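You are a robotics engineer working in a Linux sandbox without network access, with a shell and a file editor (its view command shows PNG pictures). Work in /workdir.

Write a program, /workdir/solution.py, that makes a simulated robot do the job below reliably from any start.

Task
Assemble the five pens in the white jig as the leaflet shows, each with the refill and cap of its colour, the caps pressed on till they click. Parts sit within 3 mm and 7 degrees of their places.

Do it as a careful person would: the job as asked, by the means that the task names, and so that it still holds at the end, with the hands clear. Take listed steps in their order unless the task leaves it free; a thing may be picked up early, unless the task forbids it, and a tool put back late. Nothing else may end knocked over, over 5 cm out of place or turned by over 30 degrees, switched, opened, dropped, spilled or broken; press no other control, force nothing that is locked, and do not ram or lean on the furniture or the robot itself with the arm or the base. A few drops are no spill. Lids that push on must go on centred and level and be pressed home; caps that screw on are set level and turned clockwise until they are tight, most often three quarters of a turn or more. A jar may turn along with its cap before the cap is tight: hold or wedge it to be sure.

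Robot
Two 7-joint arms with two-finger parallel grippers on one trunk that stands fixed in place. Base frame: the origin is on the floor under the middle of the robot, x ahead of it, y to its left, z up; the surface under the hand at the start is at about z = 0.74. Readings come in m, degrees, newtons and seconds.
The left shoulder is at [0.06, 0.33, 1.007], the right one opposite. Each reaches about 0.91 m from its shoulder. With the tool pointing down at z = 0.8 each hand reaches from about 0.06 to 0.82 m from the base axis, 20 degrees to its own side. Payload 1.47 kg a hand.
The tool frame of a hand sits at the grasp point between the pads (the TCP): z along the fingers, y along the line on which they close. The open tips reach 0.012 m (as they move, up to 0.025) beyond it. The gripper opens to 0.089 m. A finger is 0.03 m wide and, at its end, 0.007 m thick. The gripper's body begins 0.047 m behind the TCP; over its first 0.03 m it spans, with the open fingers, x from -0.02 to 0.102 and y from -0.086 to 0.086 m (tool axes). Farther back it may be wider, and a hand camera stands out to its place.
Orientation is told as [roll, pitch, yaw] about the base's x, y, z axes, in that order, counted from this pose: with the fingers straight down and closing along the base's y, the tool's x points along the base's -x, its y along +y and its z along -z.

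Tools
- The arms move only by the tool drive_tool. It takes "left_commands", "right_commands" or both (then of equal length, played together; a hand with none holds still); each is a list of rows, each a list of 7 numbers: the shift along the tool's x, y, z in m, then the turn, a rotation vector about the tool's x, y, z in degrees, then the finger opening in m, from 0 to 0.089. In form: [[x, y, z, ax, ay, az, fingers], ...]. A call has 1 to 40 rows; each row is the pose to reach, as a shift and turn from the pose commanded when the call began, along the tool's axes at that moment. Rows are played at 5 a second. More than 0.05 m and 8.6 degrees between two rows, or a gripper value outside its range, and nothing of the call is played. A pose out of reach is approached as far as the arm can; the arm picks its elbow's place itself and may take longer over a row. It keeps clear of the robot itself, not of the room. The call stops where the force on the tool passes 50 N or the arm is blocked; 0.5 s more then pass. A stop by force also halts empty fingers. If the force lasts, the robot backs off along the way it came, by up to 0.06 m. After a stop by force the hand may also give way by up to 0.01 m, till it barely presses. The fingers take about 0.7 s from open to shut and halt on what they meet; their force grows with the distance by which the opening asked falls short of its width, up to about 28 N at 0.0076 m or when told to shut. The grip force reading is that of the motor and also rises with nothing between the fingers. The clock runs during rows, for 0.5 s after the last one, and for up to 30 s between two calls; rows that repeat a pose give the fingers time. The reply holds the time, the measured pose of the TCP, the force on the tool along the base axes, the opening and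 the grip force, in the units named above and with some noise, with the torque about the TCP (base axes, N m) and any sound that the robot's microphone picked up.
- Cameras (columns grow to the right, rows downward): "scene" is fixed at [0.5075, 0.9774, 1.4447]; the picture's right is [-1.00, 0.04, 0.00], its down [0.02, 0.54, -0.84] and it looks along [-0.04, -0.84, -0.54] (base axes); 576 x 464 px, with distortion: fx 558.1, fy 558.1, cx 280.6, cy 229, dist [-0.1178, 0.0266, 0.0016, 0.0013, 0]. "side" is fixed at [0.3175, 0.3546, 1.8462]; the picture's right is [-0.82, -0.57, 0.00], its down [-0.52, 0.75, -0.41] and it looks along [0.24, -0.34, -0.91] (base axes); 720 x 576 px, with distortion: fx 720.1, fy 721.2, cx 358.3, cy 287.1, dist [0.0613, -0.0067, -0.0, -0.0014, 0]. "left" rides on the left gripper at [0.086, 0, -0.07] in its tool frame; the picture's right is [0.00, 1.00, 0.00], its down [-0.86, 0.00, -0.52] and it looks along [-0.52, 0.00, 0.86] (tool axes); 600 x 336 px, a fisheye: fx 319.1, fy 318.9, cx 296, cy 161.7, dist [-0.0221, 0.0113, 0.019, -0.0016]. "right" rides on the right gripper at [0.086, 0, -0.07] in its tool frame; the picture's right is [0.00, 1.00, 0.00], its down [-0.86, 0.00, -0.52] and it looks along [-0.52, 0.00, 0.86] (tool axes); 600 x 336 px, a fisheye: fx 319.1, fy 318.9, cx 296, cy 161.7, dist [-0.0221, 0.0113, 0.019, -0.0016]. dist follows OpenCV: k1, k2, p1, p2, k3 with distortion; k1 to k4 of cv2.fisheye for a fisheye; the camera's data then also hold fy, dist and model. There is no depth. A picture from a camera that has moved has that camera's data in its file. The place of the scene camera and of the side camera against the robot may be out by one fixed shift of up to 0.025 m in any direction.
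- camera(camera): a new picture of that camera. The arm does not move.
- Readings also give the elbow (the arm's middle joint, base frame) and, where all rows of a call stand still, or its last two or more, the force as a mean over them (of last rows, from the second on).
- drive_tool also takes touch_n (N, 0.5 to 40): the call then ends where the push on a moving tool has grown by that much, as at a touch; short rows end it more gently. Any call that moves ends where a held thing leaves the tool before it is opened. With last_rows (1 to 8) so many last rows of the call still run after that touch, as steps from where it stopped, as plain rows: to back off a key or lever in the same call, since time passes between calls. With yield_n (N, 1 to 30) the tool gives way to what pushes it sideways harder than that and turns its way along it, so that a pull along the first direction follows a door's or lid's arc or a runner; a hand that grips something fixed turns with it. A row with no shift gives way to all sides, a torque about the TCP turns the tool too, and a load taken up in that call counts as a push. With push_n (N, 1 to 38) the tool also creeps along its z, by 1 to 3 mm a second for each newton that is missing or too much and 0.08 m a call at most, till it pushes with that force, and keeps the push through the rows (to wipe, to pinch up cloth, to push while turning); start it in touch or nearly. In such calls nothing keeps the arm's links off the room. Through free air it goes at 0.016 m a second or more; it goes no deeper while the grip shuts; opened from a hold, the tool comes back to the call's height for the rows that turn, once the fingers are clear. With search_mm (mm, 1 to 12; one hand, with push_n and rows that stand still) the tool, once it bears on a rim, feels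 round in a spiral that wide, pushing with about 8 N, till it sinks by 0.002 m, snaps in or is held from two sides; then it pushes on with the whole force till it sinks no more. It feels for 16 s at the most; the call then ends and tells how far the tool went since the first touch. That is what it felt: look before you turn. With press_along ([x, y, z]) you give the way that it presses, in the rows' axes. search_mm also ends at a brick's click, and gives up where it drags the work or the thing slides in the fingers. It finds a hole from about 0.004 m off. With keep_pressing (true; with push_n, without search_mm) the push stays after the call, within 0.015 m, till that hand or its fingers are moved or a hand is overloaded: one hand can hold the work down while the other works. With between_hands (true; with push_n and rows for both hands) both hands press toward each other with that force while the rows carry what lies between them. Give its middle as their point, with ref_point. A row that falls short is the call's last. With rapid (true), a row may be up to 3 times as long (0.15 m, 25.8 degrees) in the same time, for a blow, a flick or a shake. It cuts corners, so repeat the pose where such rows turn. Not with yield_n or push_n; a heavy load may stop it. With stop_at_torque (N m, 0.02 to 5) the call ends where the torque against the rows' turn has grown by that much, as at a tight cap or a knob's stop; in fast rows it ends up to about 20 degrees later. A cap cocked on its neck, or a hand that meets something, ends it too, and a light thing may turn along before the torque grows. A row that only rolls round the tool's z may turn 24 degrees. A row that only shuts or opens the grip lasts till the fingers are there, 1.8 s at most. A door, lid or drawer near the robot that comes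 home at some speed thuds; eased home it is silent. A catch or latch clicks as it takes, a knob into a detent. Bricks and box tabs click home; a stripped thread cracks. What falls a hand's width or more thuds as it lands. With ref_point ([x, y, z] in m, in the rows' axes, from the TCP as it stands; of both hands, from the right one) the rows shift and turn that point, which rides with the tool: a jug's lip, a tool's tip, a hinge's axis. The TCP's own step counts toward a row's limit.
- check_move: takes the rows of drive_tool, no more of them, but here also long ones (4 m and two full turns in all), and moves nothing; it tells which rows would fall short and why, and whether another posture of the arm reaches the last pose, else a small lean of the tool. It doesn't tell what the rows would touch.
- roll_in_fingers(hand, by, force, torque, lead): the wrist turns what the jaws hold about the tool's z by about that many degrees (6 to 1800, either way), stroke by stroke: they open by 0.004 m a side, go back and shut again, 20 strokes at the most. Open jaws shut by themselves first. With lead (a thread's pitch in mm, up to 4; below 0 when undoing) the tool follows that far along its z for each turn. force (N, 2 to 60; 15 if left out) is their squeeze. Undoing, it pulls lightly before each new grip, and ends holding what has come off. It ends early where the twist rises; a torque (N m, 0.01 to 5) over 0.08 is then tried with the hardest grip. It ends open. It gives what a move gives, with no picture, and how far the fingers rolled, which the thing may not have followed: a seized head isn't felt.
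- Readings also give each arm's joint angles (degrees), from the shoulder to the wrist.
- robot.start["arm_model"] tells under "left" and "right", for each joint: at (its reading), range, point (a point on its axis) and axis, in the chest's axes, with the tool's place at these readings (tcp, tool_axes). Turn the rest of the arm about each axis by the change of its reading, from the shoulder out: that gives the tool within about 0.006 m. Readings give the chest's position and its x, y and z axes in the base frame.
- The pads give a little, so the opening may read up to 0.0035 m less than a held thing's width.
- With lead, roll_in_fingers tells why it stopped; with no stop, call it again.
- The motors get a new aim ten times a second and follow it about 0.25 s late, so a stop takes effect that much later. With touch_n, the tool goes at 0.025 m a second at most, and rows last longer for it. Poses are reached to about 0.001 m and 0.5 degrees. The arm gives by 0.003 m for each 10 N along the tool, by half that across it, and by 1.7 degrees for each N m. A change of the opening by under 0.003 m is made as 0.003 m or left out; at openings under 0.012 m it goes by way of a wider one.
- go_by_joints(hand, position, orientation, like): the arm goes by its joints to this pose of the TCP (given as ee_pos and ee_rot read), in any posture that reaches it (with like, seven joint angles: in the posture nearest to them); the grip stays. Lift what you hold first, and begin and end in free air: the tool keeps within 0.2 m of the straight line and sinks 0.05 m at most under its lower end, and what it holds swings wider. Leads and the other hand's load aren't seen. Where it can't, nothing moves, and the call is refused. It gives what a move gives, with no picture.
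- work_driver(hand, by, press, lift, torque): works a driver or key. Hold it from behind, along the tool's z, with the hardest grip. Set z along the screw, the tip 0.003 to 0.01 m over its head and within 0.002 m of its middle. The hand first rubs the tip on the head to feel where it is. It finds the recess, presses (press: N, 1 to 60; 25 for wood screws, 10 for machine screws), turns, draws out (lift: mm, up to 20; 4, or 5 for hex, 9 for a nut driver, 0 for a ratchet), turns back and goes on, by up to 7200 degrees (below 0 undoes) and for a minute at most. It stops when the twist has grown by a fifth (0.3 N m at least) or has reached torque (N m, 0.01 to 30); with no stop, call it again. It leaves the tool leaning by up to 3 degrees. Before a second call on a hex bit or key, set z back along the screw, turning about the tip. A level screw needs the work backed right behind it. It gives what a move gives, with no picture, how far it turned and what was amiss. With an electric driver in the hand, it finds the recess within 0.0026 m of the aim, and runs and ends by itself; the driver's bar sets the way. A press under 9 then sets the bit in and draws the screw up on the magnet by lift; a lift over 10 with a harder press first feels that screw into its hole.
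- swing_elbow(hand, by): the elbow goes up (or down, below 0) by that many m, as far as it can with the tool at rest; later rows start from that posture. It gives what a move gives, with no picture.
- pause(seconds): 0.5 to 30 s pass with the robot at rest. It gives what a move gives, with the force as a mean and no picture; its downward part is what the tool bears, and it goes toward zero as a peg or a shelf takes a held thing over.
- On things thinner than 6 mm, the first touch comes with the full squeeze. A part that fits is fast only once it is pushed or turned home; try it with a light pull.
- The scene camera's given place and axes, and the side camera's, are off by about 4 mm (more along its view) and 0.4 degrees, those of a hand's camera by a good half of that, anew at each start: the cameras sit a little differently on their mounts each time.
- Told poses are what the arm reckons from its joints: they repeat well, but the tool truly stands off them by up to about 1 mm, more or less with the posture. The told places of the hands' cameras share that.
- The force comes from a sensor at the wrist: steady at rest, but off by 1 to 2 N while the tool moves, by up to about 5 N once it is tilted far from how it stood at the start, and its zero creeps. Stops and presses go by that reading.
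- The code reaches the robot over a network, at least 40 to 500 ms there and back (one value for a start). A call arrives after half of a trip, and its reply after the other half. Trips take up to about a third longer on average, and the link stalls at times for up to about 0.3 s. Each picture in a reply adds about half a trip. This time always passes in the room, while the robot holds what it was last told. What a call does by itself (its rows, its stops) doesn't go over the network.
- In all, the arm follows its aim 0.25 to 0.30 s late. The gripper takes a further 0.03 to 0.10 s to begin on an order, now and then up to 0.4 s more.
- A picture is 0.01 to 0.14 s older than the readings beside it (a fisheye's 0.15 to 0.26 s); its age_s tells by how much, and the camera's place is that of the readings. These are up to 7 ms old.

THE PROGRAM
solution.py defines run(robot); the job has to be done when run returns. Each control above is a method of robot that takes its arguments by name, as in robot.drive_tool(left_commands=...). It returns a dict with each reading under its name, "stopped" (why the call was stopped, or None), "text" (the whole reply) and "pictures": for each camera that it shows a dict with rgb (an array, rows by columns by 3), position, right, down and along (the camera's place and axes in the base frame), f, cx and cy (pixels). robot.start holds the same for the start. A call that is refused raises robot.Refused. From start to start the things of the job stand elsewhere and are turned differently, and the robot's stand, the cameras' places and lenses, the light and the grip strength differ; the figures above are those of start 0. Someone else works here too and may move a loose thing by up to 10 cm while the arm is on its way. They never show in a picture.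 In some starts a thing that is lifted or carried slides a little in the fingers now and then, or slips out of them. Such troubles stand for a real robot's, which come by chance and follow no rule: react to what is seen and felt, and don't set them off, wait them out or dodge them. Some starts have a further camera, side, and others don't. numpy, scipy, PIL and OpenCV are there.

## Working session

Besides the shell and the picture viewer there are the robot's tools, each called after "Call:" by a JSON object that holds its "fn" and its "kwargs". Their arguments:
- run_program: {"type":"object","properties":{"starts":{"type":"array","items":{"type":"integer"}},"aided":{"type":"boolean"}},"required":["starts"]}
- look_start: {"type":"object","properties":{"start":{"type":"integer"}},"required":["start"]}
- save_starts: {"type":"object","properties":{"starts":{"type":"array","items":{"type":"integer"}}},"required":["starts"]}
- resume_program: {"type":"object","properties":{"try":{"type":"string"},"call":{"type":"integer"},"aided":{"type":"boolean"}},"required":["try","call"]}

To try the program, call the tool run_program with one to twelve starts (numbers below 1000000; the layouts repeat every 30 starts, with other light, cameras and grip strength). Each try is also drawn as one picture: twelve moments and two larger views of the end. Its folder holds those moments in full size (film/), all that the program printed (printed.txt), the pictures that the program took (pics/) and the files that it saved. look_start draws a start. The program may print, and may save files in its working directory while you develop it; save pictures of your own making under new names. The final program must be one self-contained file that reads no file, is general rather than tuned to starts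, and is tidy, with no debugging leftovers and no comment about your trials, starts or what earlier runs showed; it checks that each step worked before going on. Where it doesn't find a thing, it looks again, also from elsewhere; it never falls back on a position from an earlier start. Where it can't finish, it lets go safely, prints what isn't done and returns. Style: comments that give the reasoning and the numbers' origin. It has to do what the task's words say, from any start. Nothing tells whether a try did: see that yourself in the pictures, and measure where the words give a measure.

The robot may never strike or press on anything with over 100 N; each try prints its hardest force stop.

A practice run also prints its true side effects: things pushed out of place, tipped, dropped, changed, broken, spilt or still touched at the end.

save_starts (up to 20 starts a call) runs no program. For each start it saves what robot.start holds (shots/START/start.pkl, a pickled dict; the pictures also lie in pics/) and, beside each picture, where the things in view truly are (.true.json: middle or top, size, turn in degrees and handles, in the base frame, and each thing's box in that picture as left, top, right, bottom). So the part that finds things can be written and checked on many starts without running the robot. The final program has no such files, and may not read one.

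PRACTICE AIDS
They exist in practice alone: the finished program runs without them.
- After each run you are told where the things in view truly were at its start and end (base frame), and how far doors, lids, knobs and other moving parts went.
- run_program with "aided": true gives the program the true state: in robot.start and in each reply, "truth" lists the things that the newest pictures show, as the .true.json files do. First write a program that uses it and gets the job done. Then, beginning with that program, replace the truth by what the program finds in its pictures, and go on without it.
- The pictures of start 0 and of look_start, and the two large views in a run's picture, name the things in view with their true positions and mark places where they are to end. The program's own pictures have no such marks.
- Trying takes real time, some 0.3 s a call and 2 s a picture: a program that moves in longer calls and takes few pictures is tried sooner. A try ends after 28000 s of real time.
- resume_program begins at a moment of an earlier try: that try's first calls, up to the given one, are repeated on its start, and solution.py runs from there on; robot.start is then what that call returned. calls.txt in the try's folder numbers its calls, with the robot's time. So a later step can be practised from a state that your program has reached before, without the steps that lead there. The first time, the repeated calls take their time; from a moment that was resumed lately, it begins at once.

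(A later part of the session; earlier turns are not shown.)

View /workdir/tmp/a.png

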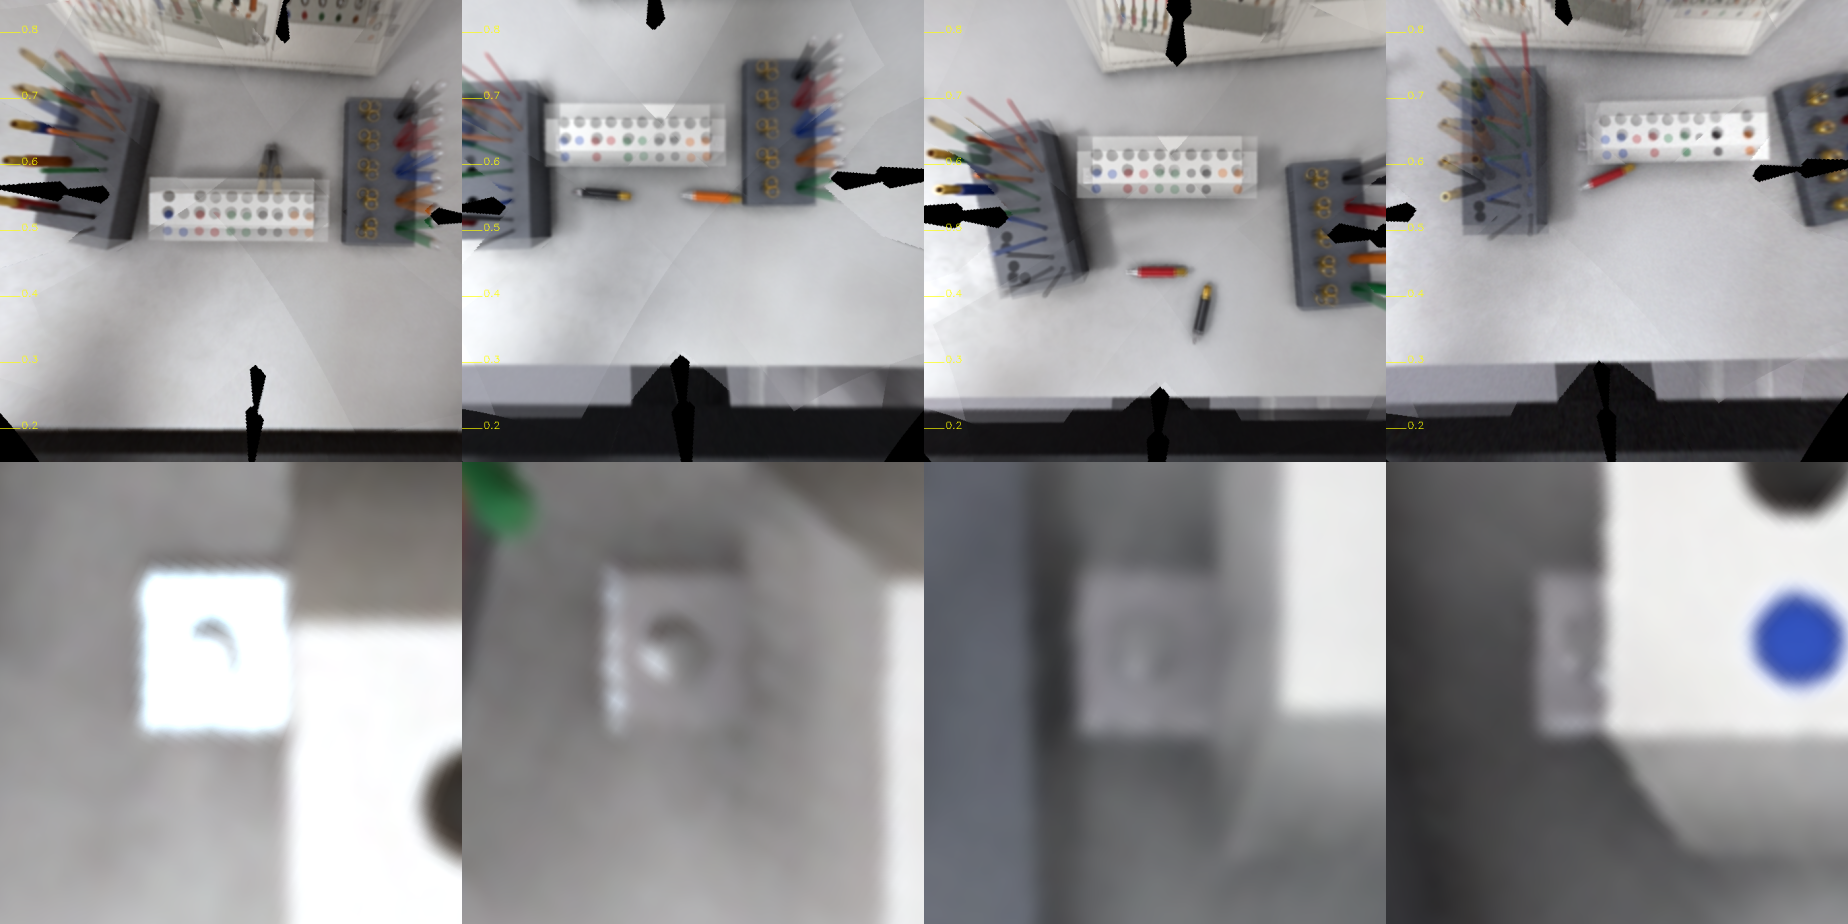

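```bash
cd /workdir; ls; cat build.sh exp.sh; wc -l src/*; cat src/a_head.py src/b_vision.py
```

```text
build.sh
cam0.py
dv.py
exp
exp.sh
geo1.py
geo2.py
geo3.py
lib0.py
pics
raw.py
reach.py
runs
shots
slides.py
solution.py
src
start0
stops.py
sv.py
tmp
up.py
#!/bin/bash
cd /workdir
if [ "$1" = final ]; then cat src/[a-y]_*.py > solution.py; else cat src/[a-z]_*.py > solution.py; fi
python3 -c "import ast;ast.parse(open('solution.py').read())" && wc -l solution.py
#!/bin/bash
cd /workdir; cat src/[a-z]_*.py exp/$1.py > solution.py; python3 -c "import ast;ast.parse(open('solution.py').read())"
   76 src/a_head.py
  207 src/b_vision.py
  249 src/c_things.py
  132 src/d_hand.py
  375 src/e_work.py
   57 src/z_dev.py
 1096 total
"""Assemble five pens in the white jig: barrels, refills, centre rings, caps.

Everything is found with the two hand cameras. Each camera is first calibrated
on the jig; after that the known shapes of the kit are fitted to the edges in
its pictures. The left hand sets the barrels and refills, the right hand the
rings and caps. Lengths are in m and angles in degrees, in the base frame
unless said otherwise.
"""
import copy
import itertools
from collections import namedtuple

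import cv2
import numpy as np
from scipy.optimize import least_squares, linear_sum_assignment
from scipy.spatial.transform import Rotation

MM = 0.001
AHEAD, LEFT, UP = np.eye(3)

# ---------------------------------------------------------------- the kit
# Sizes are those of the kit, measured by triangulation and by touch.
TABLE = 0.740
PENS = 5
PITCH = 40 * MM                     # between neighbours, in the jig and in both racks
JIG_TOP = TABLE + 50 * MM
JIG_SIZE = (70 * MM, 205 * MM)
HOLE_RADIUS, DOT_RADIUS = 7.5 * MM, 6 * MM
DOT_OFFSET = 23.5 * MM              # from each hole to its colour dot
RACK_SIZE = (210 * MM, 100 * MM)

# sections: (from, to, radius, paint) along the axis, counted from the foot.
# stored, seated: height of the foot in the rack and in the finished pen.
# side: the row's place across its rack. tips: where the fingertips end, from the foot.
Kind = namedtuple("Kind", "name length width sections stored seated side tips")
BARREL = Kind("barrel", 86 * MM, 14 * MM,
              ((18 * MM, 70 * MM, 6.8 * MM, "own"), (70 * MM, 85.7 * MM, 5.1 * MM, "brass")),
              TABLE + 6 * MM, TABLE + 6 * MM, 26 * MM, 48 * MM)
REFILL = Kind("refill", 98 * MM, 5.5 * MM, ((11 * MM, 96.5 * MM, 2.7 * MM, "own"),),
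              TABLE + 6 * MM, TABLE + 24 * MM, -26 * MM, 72 * MM)
RING = Kind("ring", 8 * MM, 17 * MM, ((0.5 * MM, 8 * MM, 8.2 * MM, "brass"),),
            TABLE + 24 * MM, TABLE + 76 * MM, 26 * MM, -6.5 * MM)
CAP = Kind("cap", 61 * MM, 14 * MM,
           ((0.0, 54 * MM, 6.8 * MM, "own"), (54 * MM, 61 * MM, 6 * MM, "chrome")),
           TABLE + 14 * MM, TABLE + 84 * MM, -26 * MM, 22 * MM)
NECK_TOP = BARREL.seated + BARREL.length
REFILL_TOP = REFILL.seated + REFILL.length

# A tint is the direction in RGB along which a surface stands out from grey surroundings.
DARK = -np.ones(3) / 3
BRASS = np.array([0.55, 0.25, -0.8])


class Trouble(Exception):
    """A step did not work out."""


def unit(vector):
    return vector / np.linalg.norm(vector)


def level(point, height):
    return np.array([point[0], point[1], height])


def turn(yaw):
    """The rotation about the vertical by this angle."""
    cos, sin = np.cos(np.radians(yaw)), np.sin(np.radians(yaw))
    return np.array([[cos, -sin, 0.0], [sin, cos, 0.0], [0.0, 0.0, 1.0]])


def tool_axes(roll, pitch, yaw):
    """The tool's axes, as columns, for an orientation as the robot tells it."""
    return Rotation.from_euler("xyz", [roll, pitch, yaw], degrees=True).as_matrix() @ np.diag([-1.0, 1, -1])


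# ---------------------------------------------------------------- pictures and edges
FINGERTIP = 24.8 * MM               # beyond the TCP, at the small openings used here
WIDE = 0.089                        # the full opening

# A finger as boxes in the tool frame, in mm: half width in x, y from the pad's face, z.
FINGER_BOXES = ((15.5, (0, 8), (-15, 25.5)), (11, (0, 15), (-20, 17.5)),
                (17, (1, 22), (-50, -13)), (15, (10, 55), (-70, -28)))

# An outline is a line of points on the edge of a convex thing whose middle is `inside`.
Outline = namedtuple("Outline", "view points inside tint solid")


class View:
    """A picture of a hand's fisheye camera, with the hand's pose at that time."""

    def __init__(self, picture, position, axes, opening, mount, gain):
        self.raw = cv2.GaussianBlur(picture["rgb"].astype(np.float32), (0, 0), 0.8)
        self.gain = gain
        self.position, self.axes, self.opening = position, axes, opening
        self.focal = np.array([picture["f"], picture.get("fy", picture["f"])])
        self.centre = np.array([picture["cx"], picture["cy"]])
        self.dist = np.asarray(picture["dist"], float)
        left, _, right = np.linalg.svd([picture["right"], picture["down"], picture["along"]])
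        self.told = np.asarray(picture["position"], float), left @ right
        self.place(mount)
        self.free = self.finger_mask()

    def place(self, mount):
        """Correct the told camera pose by a shift and a rotation vector in its own axes."""
        eye, frame = self.told
        self.eye = eye + mount[:3] @ frame
        self.frame = Rotation.from_rotvec(mount[3:], degrees=True).as_matrix().T @ frame

    def mounted(self, mount):
        other = copy.copy(self)
        other.place(mount)
        return other

    def project(self, points):
        local = (points - self.eye) @ self.frame.T
        radius = np.hypot(local[..., 0], local[..., 1]) + 1e-12
        angle = np.arctan2(radius, local[..., 2])
        square, k = np.minimum(angle, 1.3) ** 2, self.dist
        angle = angle * (1 + square * (k[0] + square * (k[1] + square * (k[2] + square * k[3]))))
        return local[..., :2] * (angle / radius)[..., None] * self.focal + self.centre

    def finger_mask(self):
        """1 where the picture shows neither the fingers nor its own border."""
        mask = np.zeros(self.raw.shape[:2], np.uint8)
        mask[2:-2, 2:-2] = 1
        for side, (half, across, along) in itertools.product((-1, 1), FINGER_BOXES):
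            corners = np.array(list(itertools.product((-half, half), across, along))) * MM
            corners[:, 1] = side * (corners[:, 1] + self.opening / 2)
            corners[:, 2] -= 12 * MM * (self.opening / WIDE) ** 3      # open fingers draw back
            pixels = self.project(self.position + corners @ self.axes.T)
            cv2.fillConvexPoly(mask, cv2.convexHull(np.round(pixels).astype(np.int32)), 0)
        return mask

    @staticmethod
    def lookup(image, pixels, method):
        grid = pixels.reshape(len(pixels), -1, 2).astype(np.float32)
        return cv2.remap(image, grid, None, method).reshape(pixels.shape[:-1] + image.shape[2:])

    def colours(self, pixels):
        return self.lookup(self.raw, pixels, cv2.INTER_LINEAR) * self.gain

    def shows(self, pixels):
        return self.lookup(self.free, pixels, cv2.INTER_NEAREST) > 0

    def plan(self, height, middle, half, step):
        """The picture as a map of a level plane: its points, colours and where they are seen."""
        ticks = np.arange(-half, half, step)
        x, y = np.meshgrid(middle[0] + ticks, middle[1] + ticks, indexing="ij")
        points = np.stack([x, y, np.full_like(x, height)], -1)
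        pixels = self.project(points)
        return points, self.colours(pixels), self.shows(pixels)


def behind(eye, points, solids):
    """Which points lie behind one of the cylinders (foot, axis, from, to, radius)."""
    hidden = np.zeros(len(points), bool)
    ray = points - eye
    for foot, axis, low, high, radius in solids:
        start, rise = (eye - foot) @ axis, ray @ axis + 1e-12
        ends = np.sort([(low - start) / rise, (high - start) / rise], axis=0)
        first, last = np.maximum(ends[0], 0), np.minimum(ends[1], 0.995)
        origin, flat = eye - foot - start * axis, ray - rise[:, None] * axis
        nearest = np.clip(-(flat @ origin) / (flat ** 2).sum(1), first, last)
        hidden |= (first < last) & (np.linalg.norm(origin + nearest[:, None] * flat, axis=1) < radius + 0.5 * MM)
    return hidden


class Edges:
    """The visible points of some outlines, with their outward normals in the pictures."""

    def __init__(self, outlines, parts=()):
        solids = {key: solid for part in parts for key, solid in part.solids().items()}
        self.groups, normals, tints, keep = [], [], [], []
        for line in outlines:
            view = line.view
            pixels = view.project(line.points)
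            along = np.gradient(pixels, axis=0)
            normal = along[:, ::-1] * [1, -1] / (np.linalg.norm(along, axis=1)[:, None] + 1e-9)
            normal *= np.sign(np.mean(np.sum(normal * (pixels - view.project(line.inside)), axis=1)))
            others = [solid for key, solid in solids.items() if key != line.solid]
            seen = view.shows(pixels + 2.5 * normal) & view.shows(pixels - 2.5 * normal)
            keep.append(seen & ~behind(view.eye, line.points, others))
            normals.append(normal)
            tints.append(np.tile(line.tint, (len(pixels), 1)))
            self.groups += [id(view.raw)] * len(pixels)
        self.keep = np.concatenate(keep)
        self.views = {id(line.view.raw): line.view for line in outlines}
        self.groups = np.array(self.groups)[self.keep]
        self.normals, self.tints = np.vstack(normals)[self.keep], np.vstack(tints)[self.keep]
        self.pixels = self.locate(outlines)

    def locate(self, outlines):
        return np.vstack([line.view.project(line.points) for line in outlines])[self.keep]

    def fall(self, pixels):
        """How much each point's tint falls off across the outline, at places (points, tries, 2)."""
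        result = np.zeros(pixels.shape[:2])
        for key, view in self.views.items():
            rows = self.groups == key
            if rows.any():
                inner, outer = (pixels[rows] + side * 1.25 * self.normals[rows, None] for side in (-1, 1))
                change = np.einsum("ntc,nc->nt", view.colours(inner) - view.colours(outer), self.tints[rows])
                result[rows] = change * (view.shows(inner) & view.shows(outer))
        return result

    def measure(self, reach):
        """The way to the strongest edge along each normal, in pixels, and its weight."""
        steps = np.arange(-reach - 1, reach + 1.01, 0.25)
        fall = self.fall(self.pixels[:, None] + steps[:, None] * self.normals[:, None])
        best = fall.argmax(axis=1)
        strength = fall.max(axis=1)
        peak = np.maximum(fall - 0.7 * strength[:, None], 1e-9) * (np.abs(steps - steps[best, None]) <= 2)
        offset = peak @ steps / peak.sum(axis=1)
        # Grain makes falls of up to about 4 grey levels; 15 is a clear edge.
        return offset, np.clip((strength - 4) / 11, 0, 1) * (np.abs(steps[best]) <= reach)

    def support(self):
        """The share of the points that have an edge within 1.2 pixels."""
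        if len(self.pixels) < 8:
            return 0.0
        offset, weight = self.measure(2.0)
        return float(np.mean(np.minimum(2 * weight, 1) * (np.abs(offset) < 1.2)))


def fit(trace, spread, search=True):
    """Find the values, about 0 +- spread, at which a model lies on the pictures' edges.

    A random search that narrows down on the sum of the edges' strengths finds
    the right edges; robust least squares on their distances then refines it.
    trace(values) gives the model's outlines and the parts that may hide them.
    Returns the values and the share of the outlines that was found.
    """
    spread = np.asarray(spread, float)
    random = np.random.default_rng(0)

    def linearise(at):
        edges = Edges(*trace(at * spread))
        slopes = [(edges.locate(trace((at + 0.01 * step) * spread)[0]) - edges.pixels) / 0.01
                  for step in np.eye(len(at))]
        return edges, np.stack(slopes, axis=-1)

    at = np.zeros(len(spread))
    for width in (1.0, 0.4, 0.15) if search else ():
        edges, slopes = linearise(at)
        if len(edges.pixels) < 8:
            return at * spread, 0.0
        tries = np.vstack([0 * at, width * random.normal(size=(1500, len(at)))])
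        fall = edges.fall(edges.pixels[:, None] + np.einsum("npk,tk->ntp", slopes, tries))
        score = np.tanh(fall / 15).mean(axis=0) - 0.01 * ((at + tries) ** 2).sum(axis=1)
        at = at + tries[score.argmax()]
    for reach in (3.0, 2.0, 2.0):
        edges, slopes = linearise(at)
        if len(edges.pixels) < 8:
            return at * spread, 0.0
        offset, weight = edges.measure(reach)
        across = np.einsum("np,npk->nk", edges.normals, slopes)
        step = np.zeros(len(at))
        for _ in range(6):
            trust = weight / (1 + ((offset - across @ step) / (0.3 * reach)) ** 2)
            step = np.linalg.solve((across.T * trust) @ across + np.eye(len(at)), (across.T * trust) @ offset - at)
        at = at + step
    return at * spread, Edges(*trace(at * spread)).support()


def sweep(points, response, inside, outside, yaws, count):
    """The best few (x, y, yaw) for a pattern of spots on a map: high response inside, low outside."""
    step = points[1, 0, 0] - points[0, 0, 0]
    half = int(np.linalg.norm(np.vstack([inside, outside]), axis=1).max() / step) + 1
    scores = []
    for yaw in yaws:
        kernel = np.zeros((2 * half + 1, 2 * half + 1), np.float32)
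        for spots, weight in ((inside, 1 / len(inside)), (outside, -1 / len(outside))):
            cells = np.round(spots @ turn(yaw)[:2, :2].T / step).astype(int) + half
            np.add.at(kernel, tuple(cells.T), weight)
        scores.append(cv2.filter2D(response.astype(np.float32), -1, kernel, borderType=cv2.BORDER_CONSTANT))
    best, turns = np.max(scores, axis=0), np.argmax(scores, axis=0)
    for _ in range(count):
        cell = np.unravel_index(best.argmax(), best.shape)
        yield points[cell][0], points[cell][1], yaws[turns[cell]]
        best[np.linalg.norm(points - points[cell], axis=-1) < 0.03] = -np.inf
```

```bash
cd /workdir; cat src/c_things.py src/d_hand.py
```

```text
# ---------------------------------------------------------------- the things
def chroma(colour):
    """A colour without its brightness; near 0 for black and grey."""
    return (colour - colour.mean()) / (colour.mean() + 25)


class Part:
    """A barrel, refill, ring or cap: stacked cylinders on an axis that points up from its foot."""

    def __init__(self, kind, slot):
        self.kind, self.slot = kind, slot
        self.foot, self.axis = np.zeros(3), UP
        self.sunk = 0.0             # so much of it is hidden in a rack or in the jig
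        self.tint = None            # unknown until its colour has been read
        self.pen = slot             # the jig's hole that it belongs to

    def __str__(self):
        return f"the {self.kind.name} of pen {self.pen + 1}"

    def at(self, length):
        return self.foot + length * self.axis

    @property
    def top(self):
        return self.at(self.kind.length)

    def solids(self):
        return {(self.kind.name, self.slot, index): (self.foot, self.axis, low, high, radius)
                for index, (low, high, radius, _) in enumerate(self.kind.sections)}

    def facing(self, view):
        """Across the axis: the direction to the camera, the one aside of it, and the distance."""
        sight = view.eye - self.foot
        sight = sight - (sight @ self.axis) * self.axis
        return unit(sight), np.cross(self.axis, unit(sight)), np.linalg.norm(sight)

    def outlines(self, view):
        """The two sides and the end arcs of each matt section; chrome only mirrors its surroundings."""
        near, side, distance = self.facing(view)
        lines = []
        for index, (low, high, radius, paint) in enumerate(self.kind.sections):
            tint = {"own": self.tint, "brass": BRASS, "chrome": None}[paint]
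            if tint is None:
                continue
            # In the shade between the fingers the colour fades, and only a dark shape is left.
            shade = tint + 0.25 * DARK

            def rim(lengths, angles):
                around = np.outer(np.cos(angles), near) + np.outer(np.sin(angles), side)
                return self.at(np.reshape(lengths, (-1, 1))) + radius * around

            edge = np.arccos(min(radius / distance, 0.95))
            arc = np.linspace(-0.9, 0.9, 14)
            start = max(low, self.sunk)
            lengths = np.linspace(start + MM, high - MM, 6 if paint == "brass" else 18)
            pieces = [(rim(lengths, sign * edge), shade) for sign in (-1, 1)]
            if self.kind is REFILL:                         # it ends in a ball
                beyond = unit(np.cross(self.top - view.eye, side))
                beyond *= np.sign(beyond @ self.axis)
                ball = np.outer(np.cos(arc * 1.5), beyond) + np.outer(np.sin(arc * 1.5), side)
                pieces.append((self.at(high) + radius * ball, shade))
            elif self.kind is CAP:                          # it ends under the chrome dome
                pieces.append((rim(high, arc * edge), shade))
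            else:
                pieces.append((rim(high, np.pi + arc * (np.pi - edge)), shade))
            if index > 0 and self.tint is not None:         # the neck stands out from the barrel's colour
                pieces.append((rim(low, arc * edge), unit(BRASS - self.tint)))
            elif self.sunk <= low:
                pieces.append((rim(low, arc * edge), shade))
            key = (self.kind.name, self.slot, index)
            lines += [Outline(view, points, self.at((start + high) / 2), way, key) for points, way in pieces]
        return lines

    def locate(self, view, modes, others=()):
        """Fit the part to a picture and return the share of its outline that shows.

        modes are the ways in which it may be off: pairs of likely shifts of its foot and its top.
        """
        modes = np.array(modes)
        others = [part for part in others if part is not self]

        def bent(values):
            foot_shift, top_shift = np.tensordot(values, modes, 1)
            other = copy.copy(self)
            other.foot = self.foot + foot_shift
            other.axis = unit(self.top + top_shift - other.foot)
            return other

        def trace(values):
            other = bent(values)
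            return other.outlines(view), others + [other]

        values, support = fit(trace, np.ones(len(modes)))
        if support > SEEN:
            found = bent(values)
            self.foot, self.axis = found.foot, found.axis
        return support

    def paint(self, view, others):
        """The colours along the side that faces the camera."""
        low, high, radius, _ = self.kind.sections[0]
        points = self.at(np.linspace(max(low, self.sunk) + 4 * MM, high - 4 * MM, 20)[:, None])
        points = points + radius * self.facing(view)[0]
        solids = [solid for part in others if part is not self for solid in part.solids().values()]
        pixels = view.project(points)
        return view.colours(pixels)[view.shows(pixels) & ~behind(view.eye, points, solids)]


SEEN = 0.45                         # a thing is there if this share of its outline is found


def swaying(foot, top):
    """The modes of a standing part whose ends may be off by so much."""
    return [pair for way in (AHEAD, LEFT) for pair in ((foot * way, 0 * way), (0 * way, top * way))]


def shifting(spread):
    """The modes of a part that may stand so much aside, but upright."""
    return [(spread * way, spread * way) for way in (AHEAD, LEFT)]


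def dark_spot(view, middle, radius):
    angles = np.linspace(0, 2 * np.pi, 24, endpoint=False)
    circle = np.stack([np.cos(angles), np.sin(angles), 0 * angles], axis=1)
    return Outline(view, middle + radius * circle, middle, DARK, None)


class Jig:
    """The white block: five holes in a row along its own y, each with a colour dot in front."""

    def __init__(self, x, y, yaw):
        self.middle, self.yaw = np.array([x, y, JIG_TOP]), yaw

    def hole(self, pen):
        return self.middle + turn(self.yaw) @ [0, (2 - pen) * PITCH, 0]

    def dot(self, pen):
        return self.hole(pen) - DOT_OFFSET * turn(self.yaw)[:, 0]

    def moved(self, x, y, yaw):
        return Jig(self.middle[0] + x, self.middle[1] + y, self.yaw + yaw)

    def outlines(self, view, filled=()):
        return ([dark_spot(view, self.dot(pen), DOT_RADIUS) for pen in range(PENS)]
                + [dark_spot(view, self.hole(pen), HOLE_RADIUS) for pen in range(PENS) if pen not in filled])

    @staticmethod
    def find(view):
        """Look for the pattern of ten dark spots anywhere on the table."""
        points, colours, seen = view.plan(JIG_TOP, (0.6, 0.0), 0.4, 2 * MM)
        grey = cv2.GaussianBlur(colours.min(axis=2), (0, 0), 1.0)
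        ground = cv2.morphologyEx(grey, cv2.MORPH_CLOSE, cv2.getStructuringElement(cv2.MORPH_ELLIPSE, (11, 11)))
        spotted = np.minimum(1 - grey / (ground + 1), 0.3) * seen
        spots = np.array([(x, y * PITCH) for x in (0, -DOT_OFFSET) for y in range(-2, 3)])
        for guess in sweep(points, spotted, spots, spots + [0, PITCH / 2], np.arange(-30, 31, 3), 3):
            jig = Jig(*guess)
            values, support = fit(lambda values: (jig.moved(*values).outlines(view), ()), [2 * MM, 2 * MM, 2])
            jig = jig.moved(*values)
            # With a spot out of sight, the pattern could sit one hole off.
            rows = np.array([place(pen) for place in (jig.hole, jig.dot) for pen in range(PENS)])
            ends = [Edges(jig.outlines(view)[pen::PENS]).support() for pen in (0, PENS - 1)]
            if min(support, *ends) > SEEN and view.shows(view.project(rows)).all():
                return jig
        return None


class Rack:
    """A dark block with two rows of five parts. Its own x runs along the rows."""

    def __init__(self, kinds, top):
        self.middle, self.yaw = np.array([0.0, 0.0, top]), 0.0
        self.parts = [Part(kind, slot) for kind in kinds for slot in range(PENS)]
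        self.taken = []

    def home(self, part):
        """Where the foot of this part stands in the rack."""
        return self.middle + turn(self.yaw) @ [(part.slot - 2) * PITCH, part.kind.side,
                                               part.kind.stored - self.middle[2]]

    def put(self, x, y, yaw):
        self.middle, self.yaw = np.array([x, y, self.middle[2]]), yaw
        for part in self.parts:
            part.foot, part.axis = self.home(part), UP
            part.sunk = self.middle[2] - part.kind.stored
        return self

    def placed(self, x, y, yaw):
        """A copy at another place."""
        other = copy.copy(self)
        other.parts = [copy.copy(part) for part in self.parts]
        return other.put(x, y, yaw)

    @property
    def pose(self):
        return np.array([*self.middle[:2], self.yaw])

    def outlines(self, view):
        """The block's silhouette: its lower edge on the sides that face the camera, else its upper edge."""
        lines = []
        for quarter in range(4):
            out, along, _ = turn(self.yaw + 90 * quarter).T
            depth, width = RACK_SIZE[quarter % 2], RACK_SIZE[1 - quarter % 2]
            points = self.middle + out * depth / 2 + np.outer(np.linspace(-0.45, 0.45, 30), along * width)
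            if (view.eye - self.middle) @ out > depth / 2:
                points[:, 2] = TABLE
            lines.append(Outline(view, points, self.middle, DARK, None))
        for part in self.taken:
            if part.kind in (BARREL, REFILL):               # these leave a hole
                hole = level(self.home(part), self.middle[2])
                lines.append(dark_spot(view, hole, part.kind.width / 2 + 0.6 * MM))
        return lines + [line for part in self.parts for line in part.outlines(view)]

    def match(self, view, guess, spread):
        """The pose near a guess that fits the picture best, and the share of the outlines found."""
        def trace(values):
            other = self.placed(*(guess + values))
            return other.outlines(view), other.parts

        values, support = fit(trace, spread)
        return guess + values, support

    def follow(self, view):
        """Check that the rack still stands where it was, and refine its place."""
        pose, support = self.match(view, self.pose, [2 * MM, 2 * MM, 1])
        if support > SEEN:
            self.put(*pose)
        return support > SEEN

    def find(self, view):
        """Look for a dark rectangle of the rack's size with its parts on it, anywhere in the picture."""
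        points, colours, seen = view.plan((self.middle[2] + TABLE) / 2, view.position, 0.45, 4 * MM)
        grey = colours.mean(axis=2)
        table = np.percentile(grey[seen], 70)
        dark = np.clip((0.7 - grey / table) / 0.15, -1, 1) * seen       # the racks are half as bright
        grid = np.mgrid[-0.14:0.141:0.008, -0.084:0.085:0.008].reshape(2, -1).T
        beyond = (np.abs(grid) - np.array(RACK_SIZE) / 2).max(axis=1)
        matches = []
        for guess in sweep(points, dark, grid[beyond < 0], grid[beyond > 4 * MM], np.arange(-75, 76, 5), 3):
            pose, _ = self.match(view, np.array(guess), [8 * MM, 8 * MM, 4])
            pose, support = self.match(view, pose, [2 * MM, 2 * MM, 1])
            feet = np.array([part.foot for part in self.placed(*pose).parts])
            if view.shows(view.project(feet)).mean() > 0.5:
                matches.append((support, *pose))
        if not matches or max(matches)[0] < SEEN:
            return False
        self.put(*max(matches)[1:])
        return True


# ---------------------------------------------------------------- the hands
SHOULDER = np.array([0.06, 0.33, 1.007])            # the left one; the right one lies opposite
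# From the arm model: the wrist's centre lies 0.247 m behind the TCP and 0.076 m
# toward the shoulder, and the stretched arm holds it 0.649 m from the shoulder.
WRIST_BACK, WRIST_ASIDE, REACH = 0.247, 0.076, 0.632


def hand_points(opening):
    """Points on the parts of a hand that come near the work, in the tool frame."""
    half = opening / 2 / MM
    # Up the outside of a finger, in mm: (half width in x, y, z).
    finger = np.array([(15, half, 25), (15, half + 7, 25), (15, half + 7, 17), (9, half + 14, 17),
                       (9, half + 14, -14), (13, half + 16, -16), (13, half + 53, -39)])
    rows = np.vstack([np.linspace(a, b, 7) for a, b in zip(finger, finger[1:])])
    fingers = [(across * x, side * y, z) for x, y, z in rows for across in np.linspace(-1, 1, 7) for side in (-1, 1)]
    body = np.mgrid[-30:31:10, -55:56:10, -47:-46].reshape(3, -1).T
    camera = np.mgrid[60:105:7, -21:22:7, -55:-54].reshape(3, -1).T
    return np.vstack([fingers, body, camera]) * MM


class Hand:
    """One arm with its gripper and camera."""

    def __init__(self, cell, name):
        self.cell, self.name = cell, name
        self.side = 1 if name == "left" else -1
        self.shoulder = SHOULDER * [1, self.side, 1]
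        self.asked = WIDE
        self.mount, self.gain = np.zeros(6), None
        self.jig = None             # as this hand sees it: the two arms differ by about a millimetre

    def read(self, what):
        return self.cell.reading[f"{self.name}_{what}"]

    @property
    def position(self):
        return np.array(self.read("ee_pos"))

    @property
    def axes(self):
        return tool_axes(*self.read("ee_rot"))

    @property
    def opening(self):
        return self.read("opening")

    @property
    def load(self):
        """The force with which the work pushes the tool up."""
        return self.read("contact_force")[2]

    def bearing(self, point):
        """The direction from the shoulder to a point."""
        return np.degrees(np.arctan2(*(point - self.shoulder)[1::-1]))

    def stretch(self, position, axes):
        """How far the wrist's centre lies from the shoulder in this pose."""
        way = position - WRIST_BACK * axes[:, 2] - self.shoulder
        return np.linalg.norm(way - WRIST_ASIDE * unit(way - (way @ axes[:, 2]) * axes[:, 2]))

    def within_reach(self, position, axes):
        """The position, drawn toward the shoulder as far as need be."""
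        inward = unit((self.shoulder - position) * [1, 1, 0])
        while self.stretch(position, axes) > REACH:
            position = position + 5 * MM * inward
        return position

    def drive(self, rows, **guards):
        rows = [[float(value) for value in (*row, self.asked)] for row in rows]
        self.cell.reading = self.cell.robot.drive_tool(**{f"{self.name}_commands": rows}, **guards)
        return self.cell.reading["stopped"]

    def row(self, position, axes):
        """The row that leads from the present pose to this one."""
        return [*self.axes.T @ (position - self.position),
                *Rotation.from_matrix(self.axes.T @ axes).as_rotvec(degrees=True)]

    def follow(self, poses, step=40 * MM, **guards):
        """Go through these (position, axes) on straight lines. Returns why it stopped, if it did."""
        path, (position, axes) = [], (self.position, self.axes)
        for goal, goal_axes in poses:
            swing = Rotation.from_matrix(axes.T @ goal_axes).as_rotvec(degrees=True)
            count = int(max(np.linalg.norm(goal - position) / step, np.linalg.norm(swing) / 8)) + 1
            for share in np.arange(1, count + 1) / count:
                path.append((position + share * (goal - position),
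                             axes @ Rotation.from_rotvec(share * swing, degrees=True).as_matrix()))
            position, axes = goal, goal_axes
        path += [path[-1]] * 2      # the arm follows late, and the pictures later still
        for start in range(0, len(path), 40):
            stopped = self.drive([self.row(*pose) for pose in path[start:start + 40]], **guards)
            if stopped:
                return stopped
        return None

    def go(self, position, axes, via=(), step=40 * MM, precise=False):
        """Move through free air, and check the arrival."""
        stopped = self.follow([*via, (position, axes)], step)
        for _ in range(2):
            row = self.row(position, axes)
            miss, slant = np.linalg.norm(row[:3]), np.linalg.norm(row[3:])
            if stopped or (miss < (0.3 * MM if precise else 2 * MM) and slant < (0.4 if precise else 1.5)):
                break
            stopped = self.follow([(position, axes)], step)
        if stopped or np.linalg.norm(self.position - position) > 5 * MM:
            raise Trouble(f"the {self.name} hand did not reach {position.round(3)}: {stopped}")

    def rise(self, height, step=20 * MM):
        """Straight up, if the TCP is lower."""
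        if self.position[2] < height - MM:
            self.follow([(self.position + (height - self.position[2]) * UP, self.axes)], step)

    def grip(self, opening):
        self.asked = opening
        self.drive([[0] * 6])

    def look(self):
        picture = self.cell.robot.camera(camera=self.name)["pictures"][self.name]
        view = View(picture, self.position, self.axes, self.opening, self.mount, self.gain)
        if self.gain is None:       # the grey table fills most of a first, wide view
            self.gain = view.gain = 110 / np.median(view.raw[view.free > 0], axis=0)
        return view

    def park(self):
        """Out of the other hand's way, with the elbow up and the last joint wound the way the plans expect."""
        self.rise(1.0)
        place = np.array([0.36, self.side * 0.40, 1.06])
        bearing = self.bearing(place)
        self.cell.reading = self.cell.robot.go_by_joints(
            hand=self.name, position=place.tolist(), orientation=[0, 0, float(bearing - 25)],
            like=[float(-self.side * bearing), -20, 0, 125, 0, 80, self.side * 155])
```

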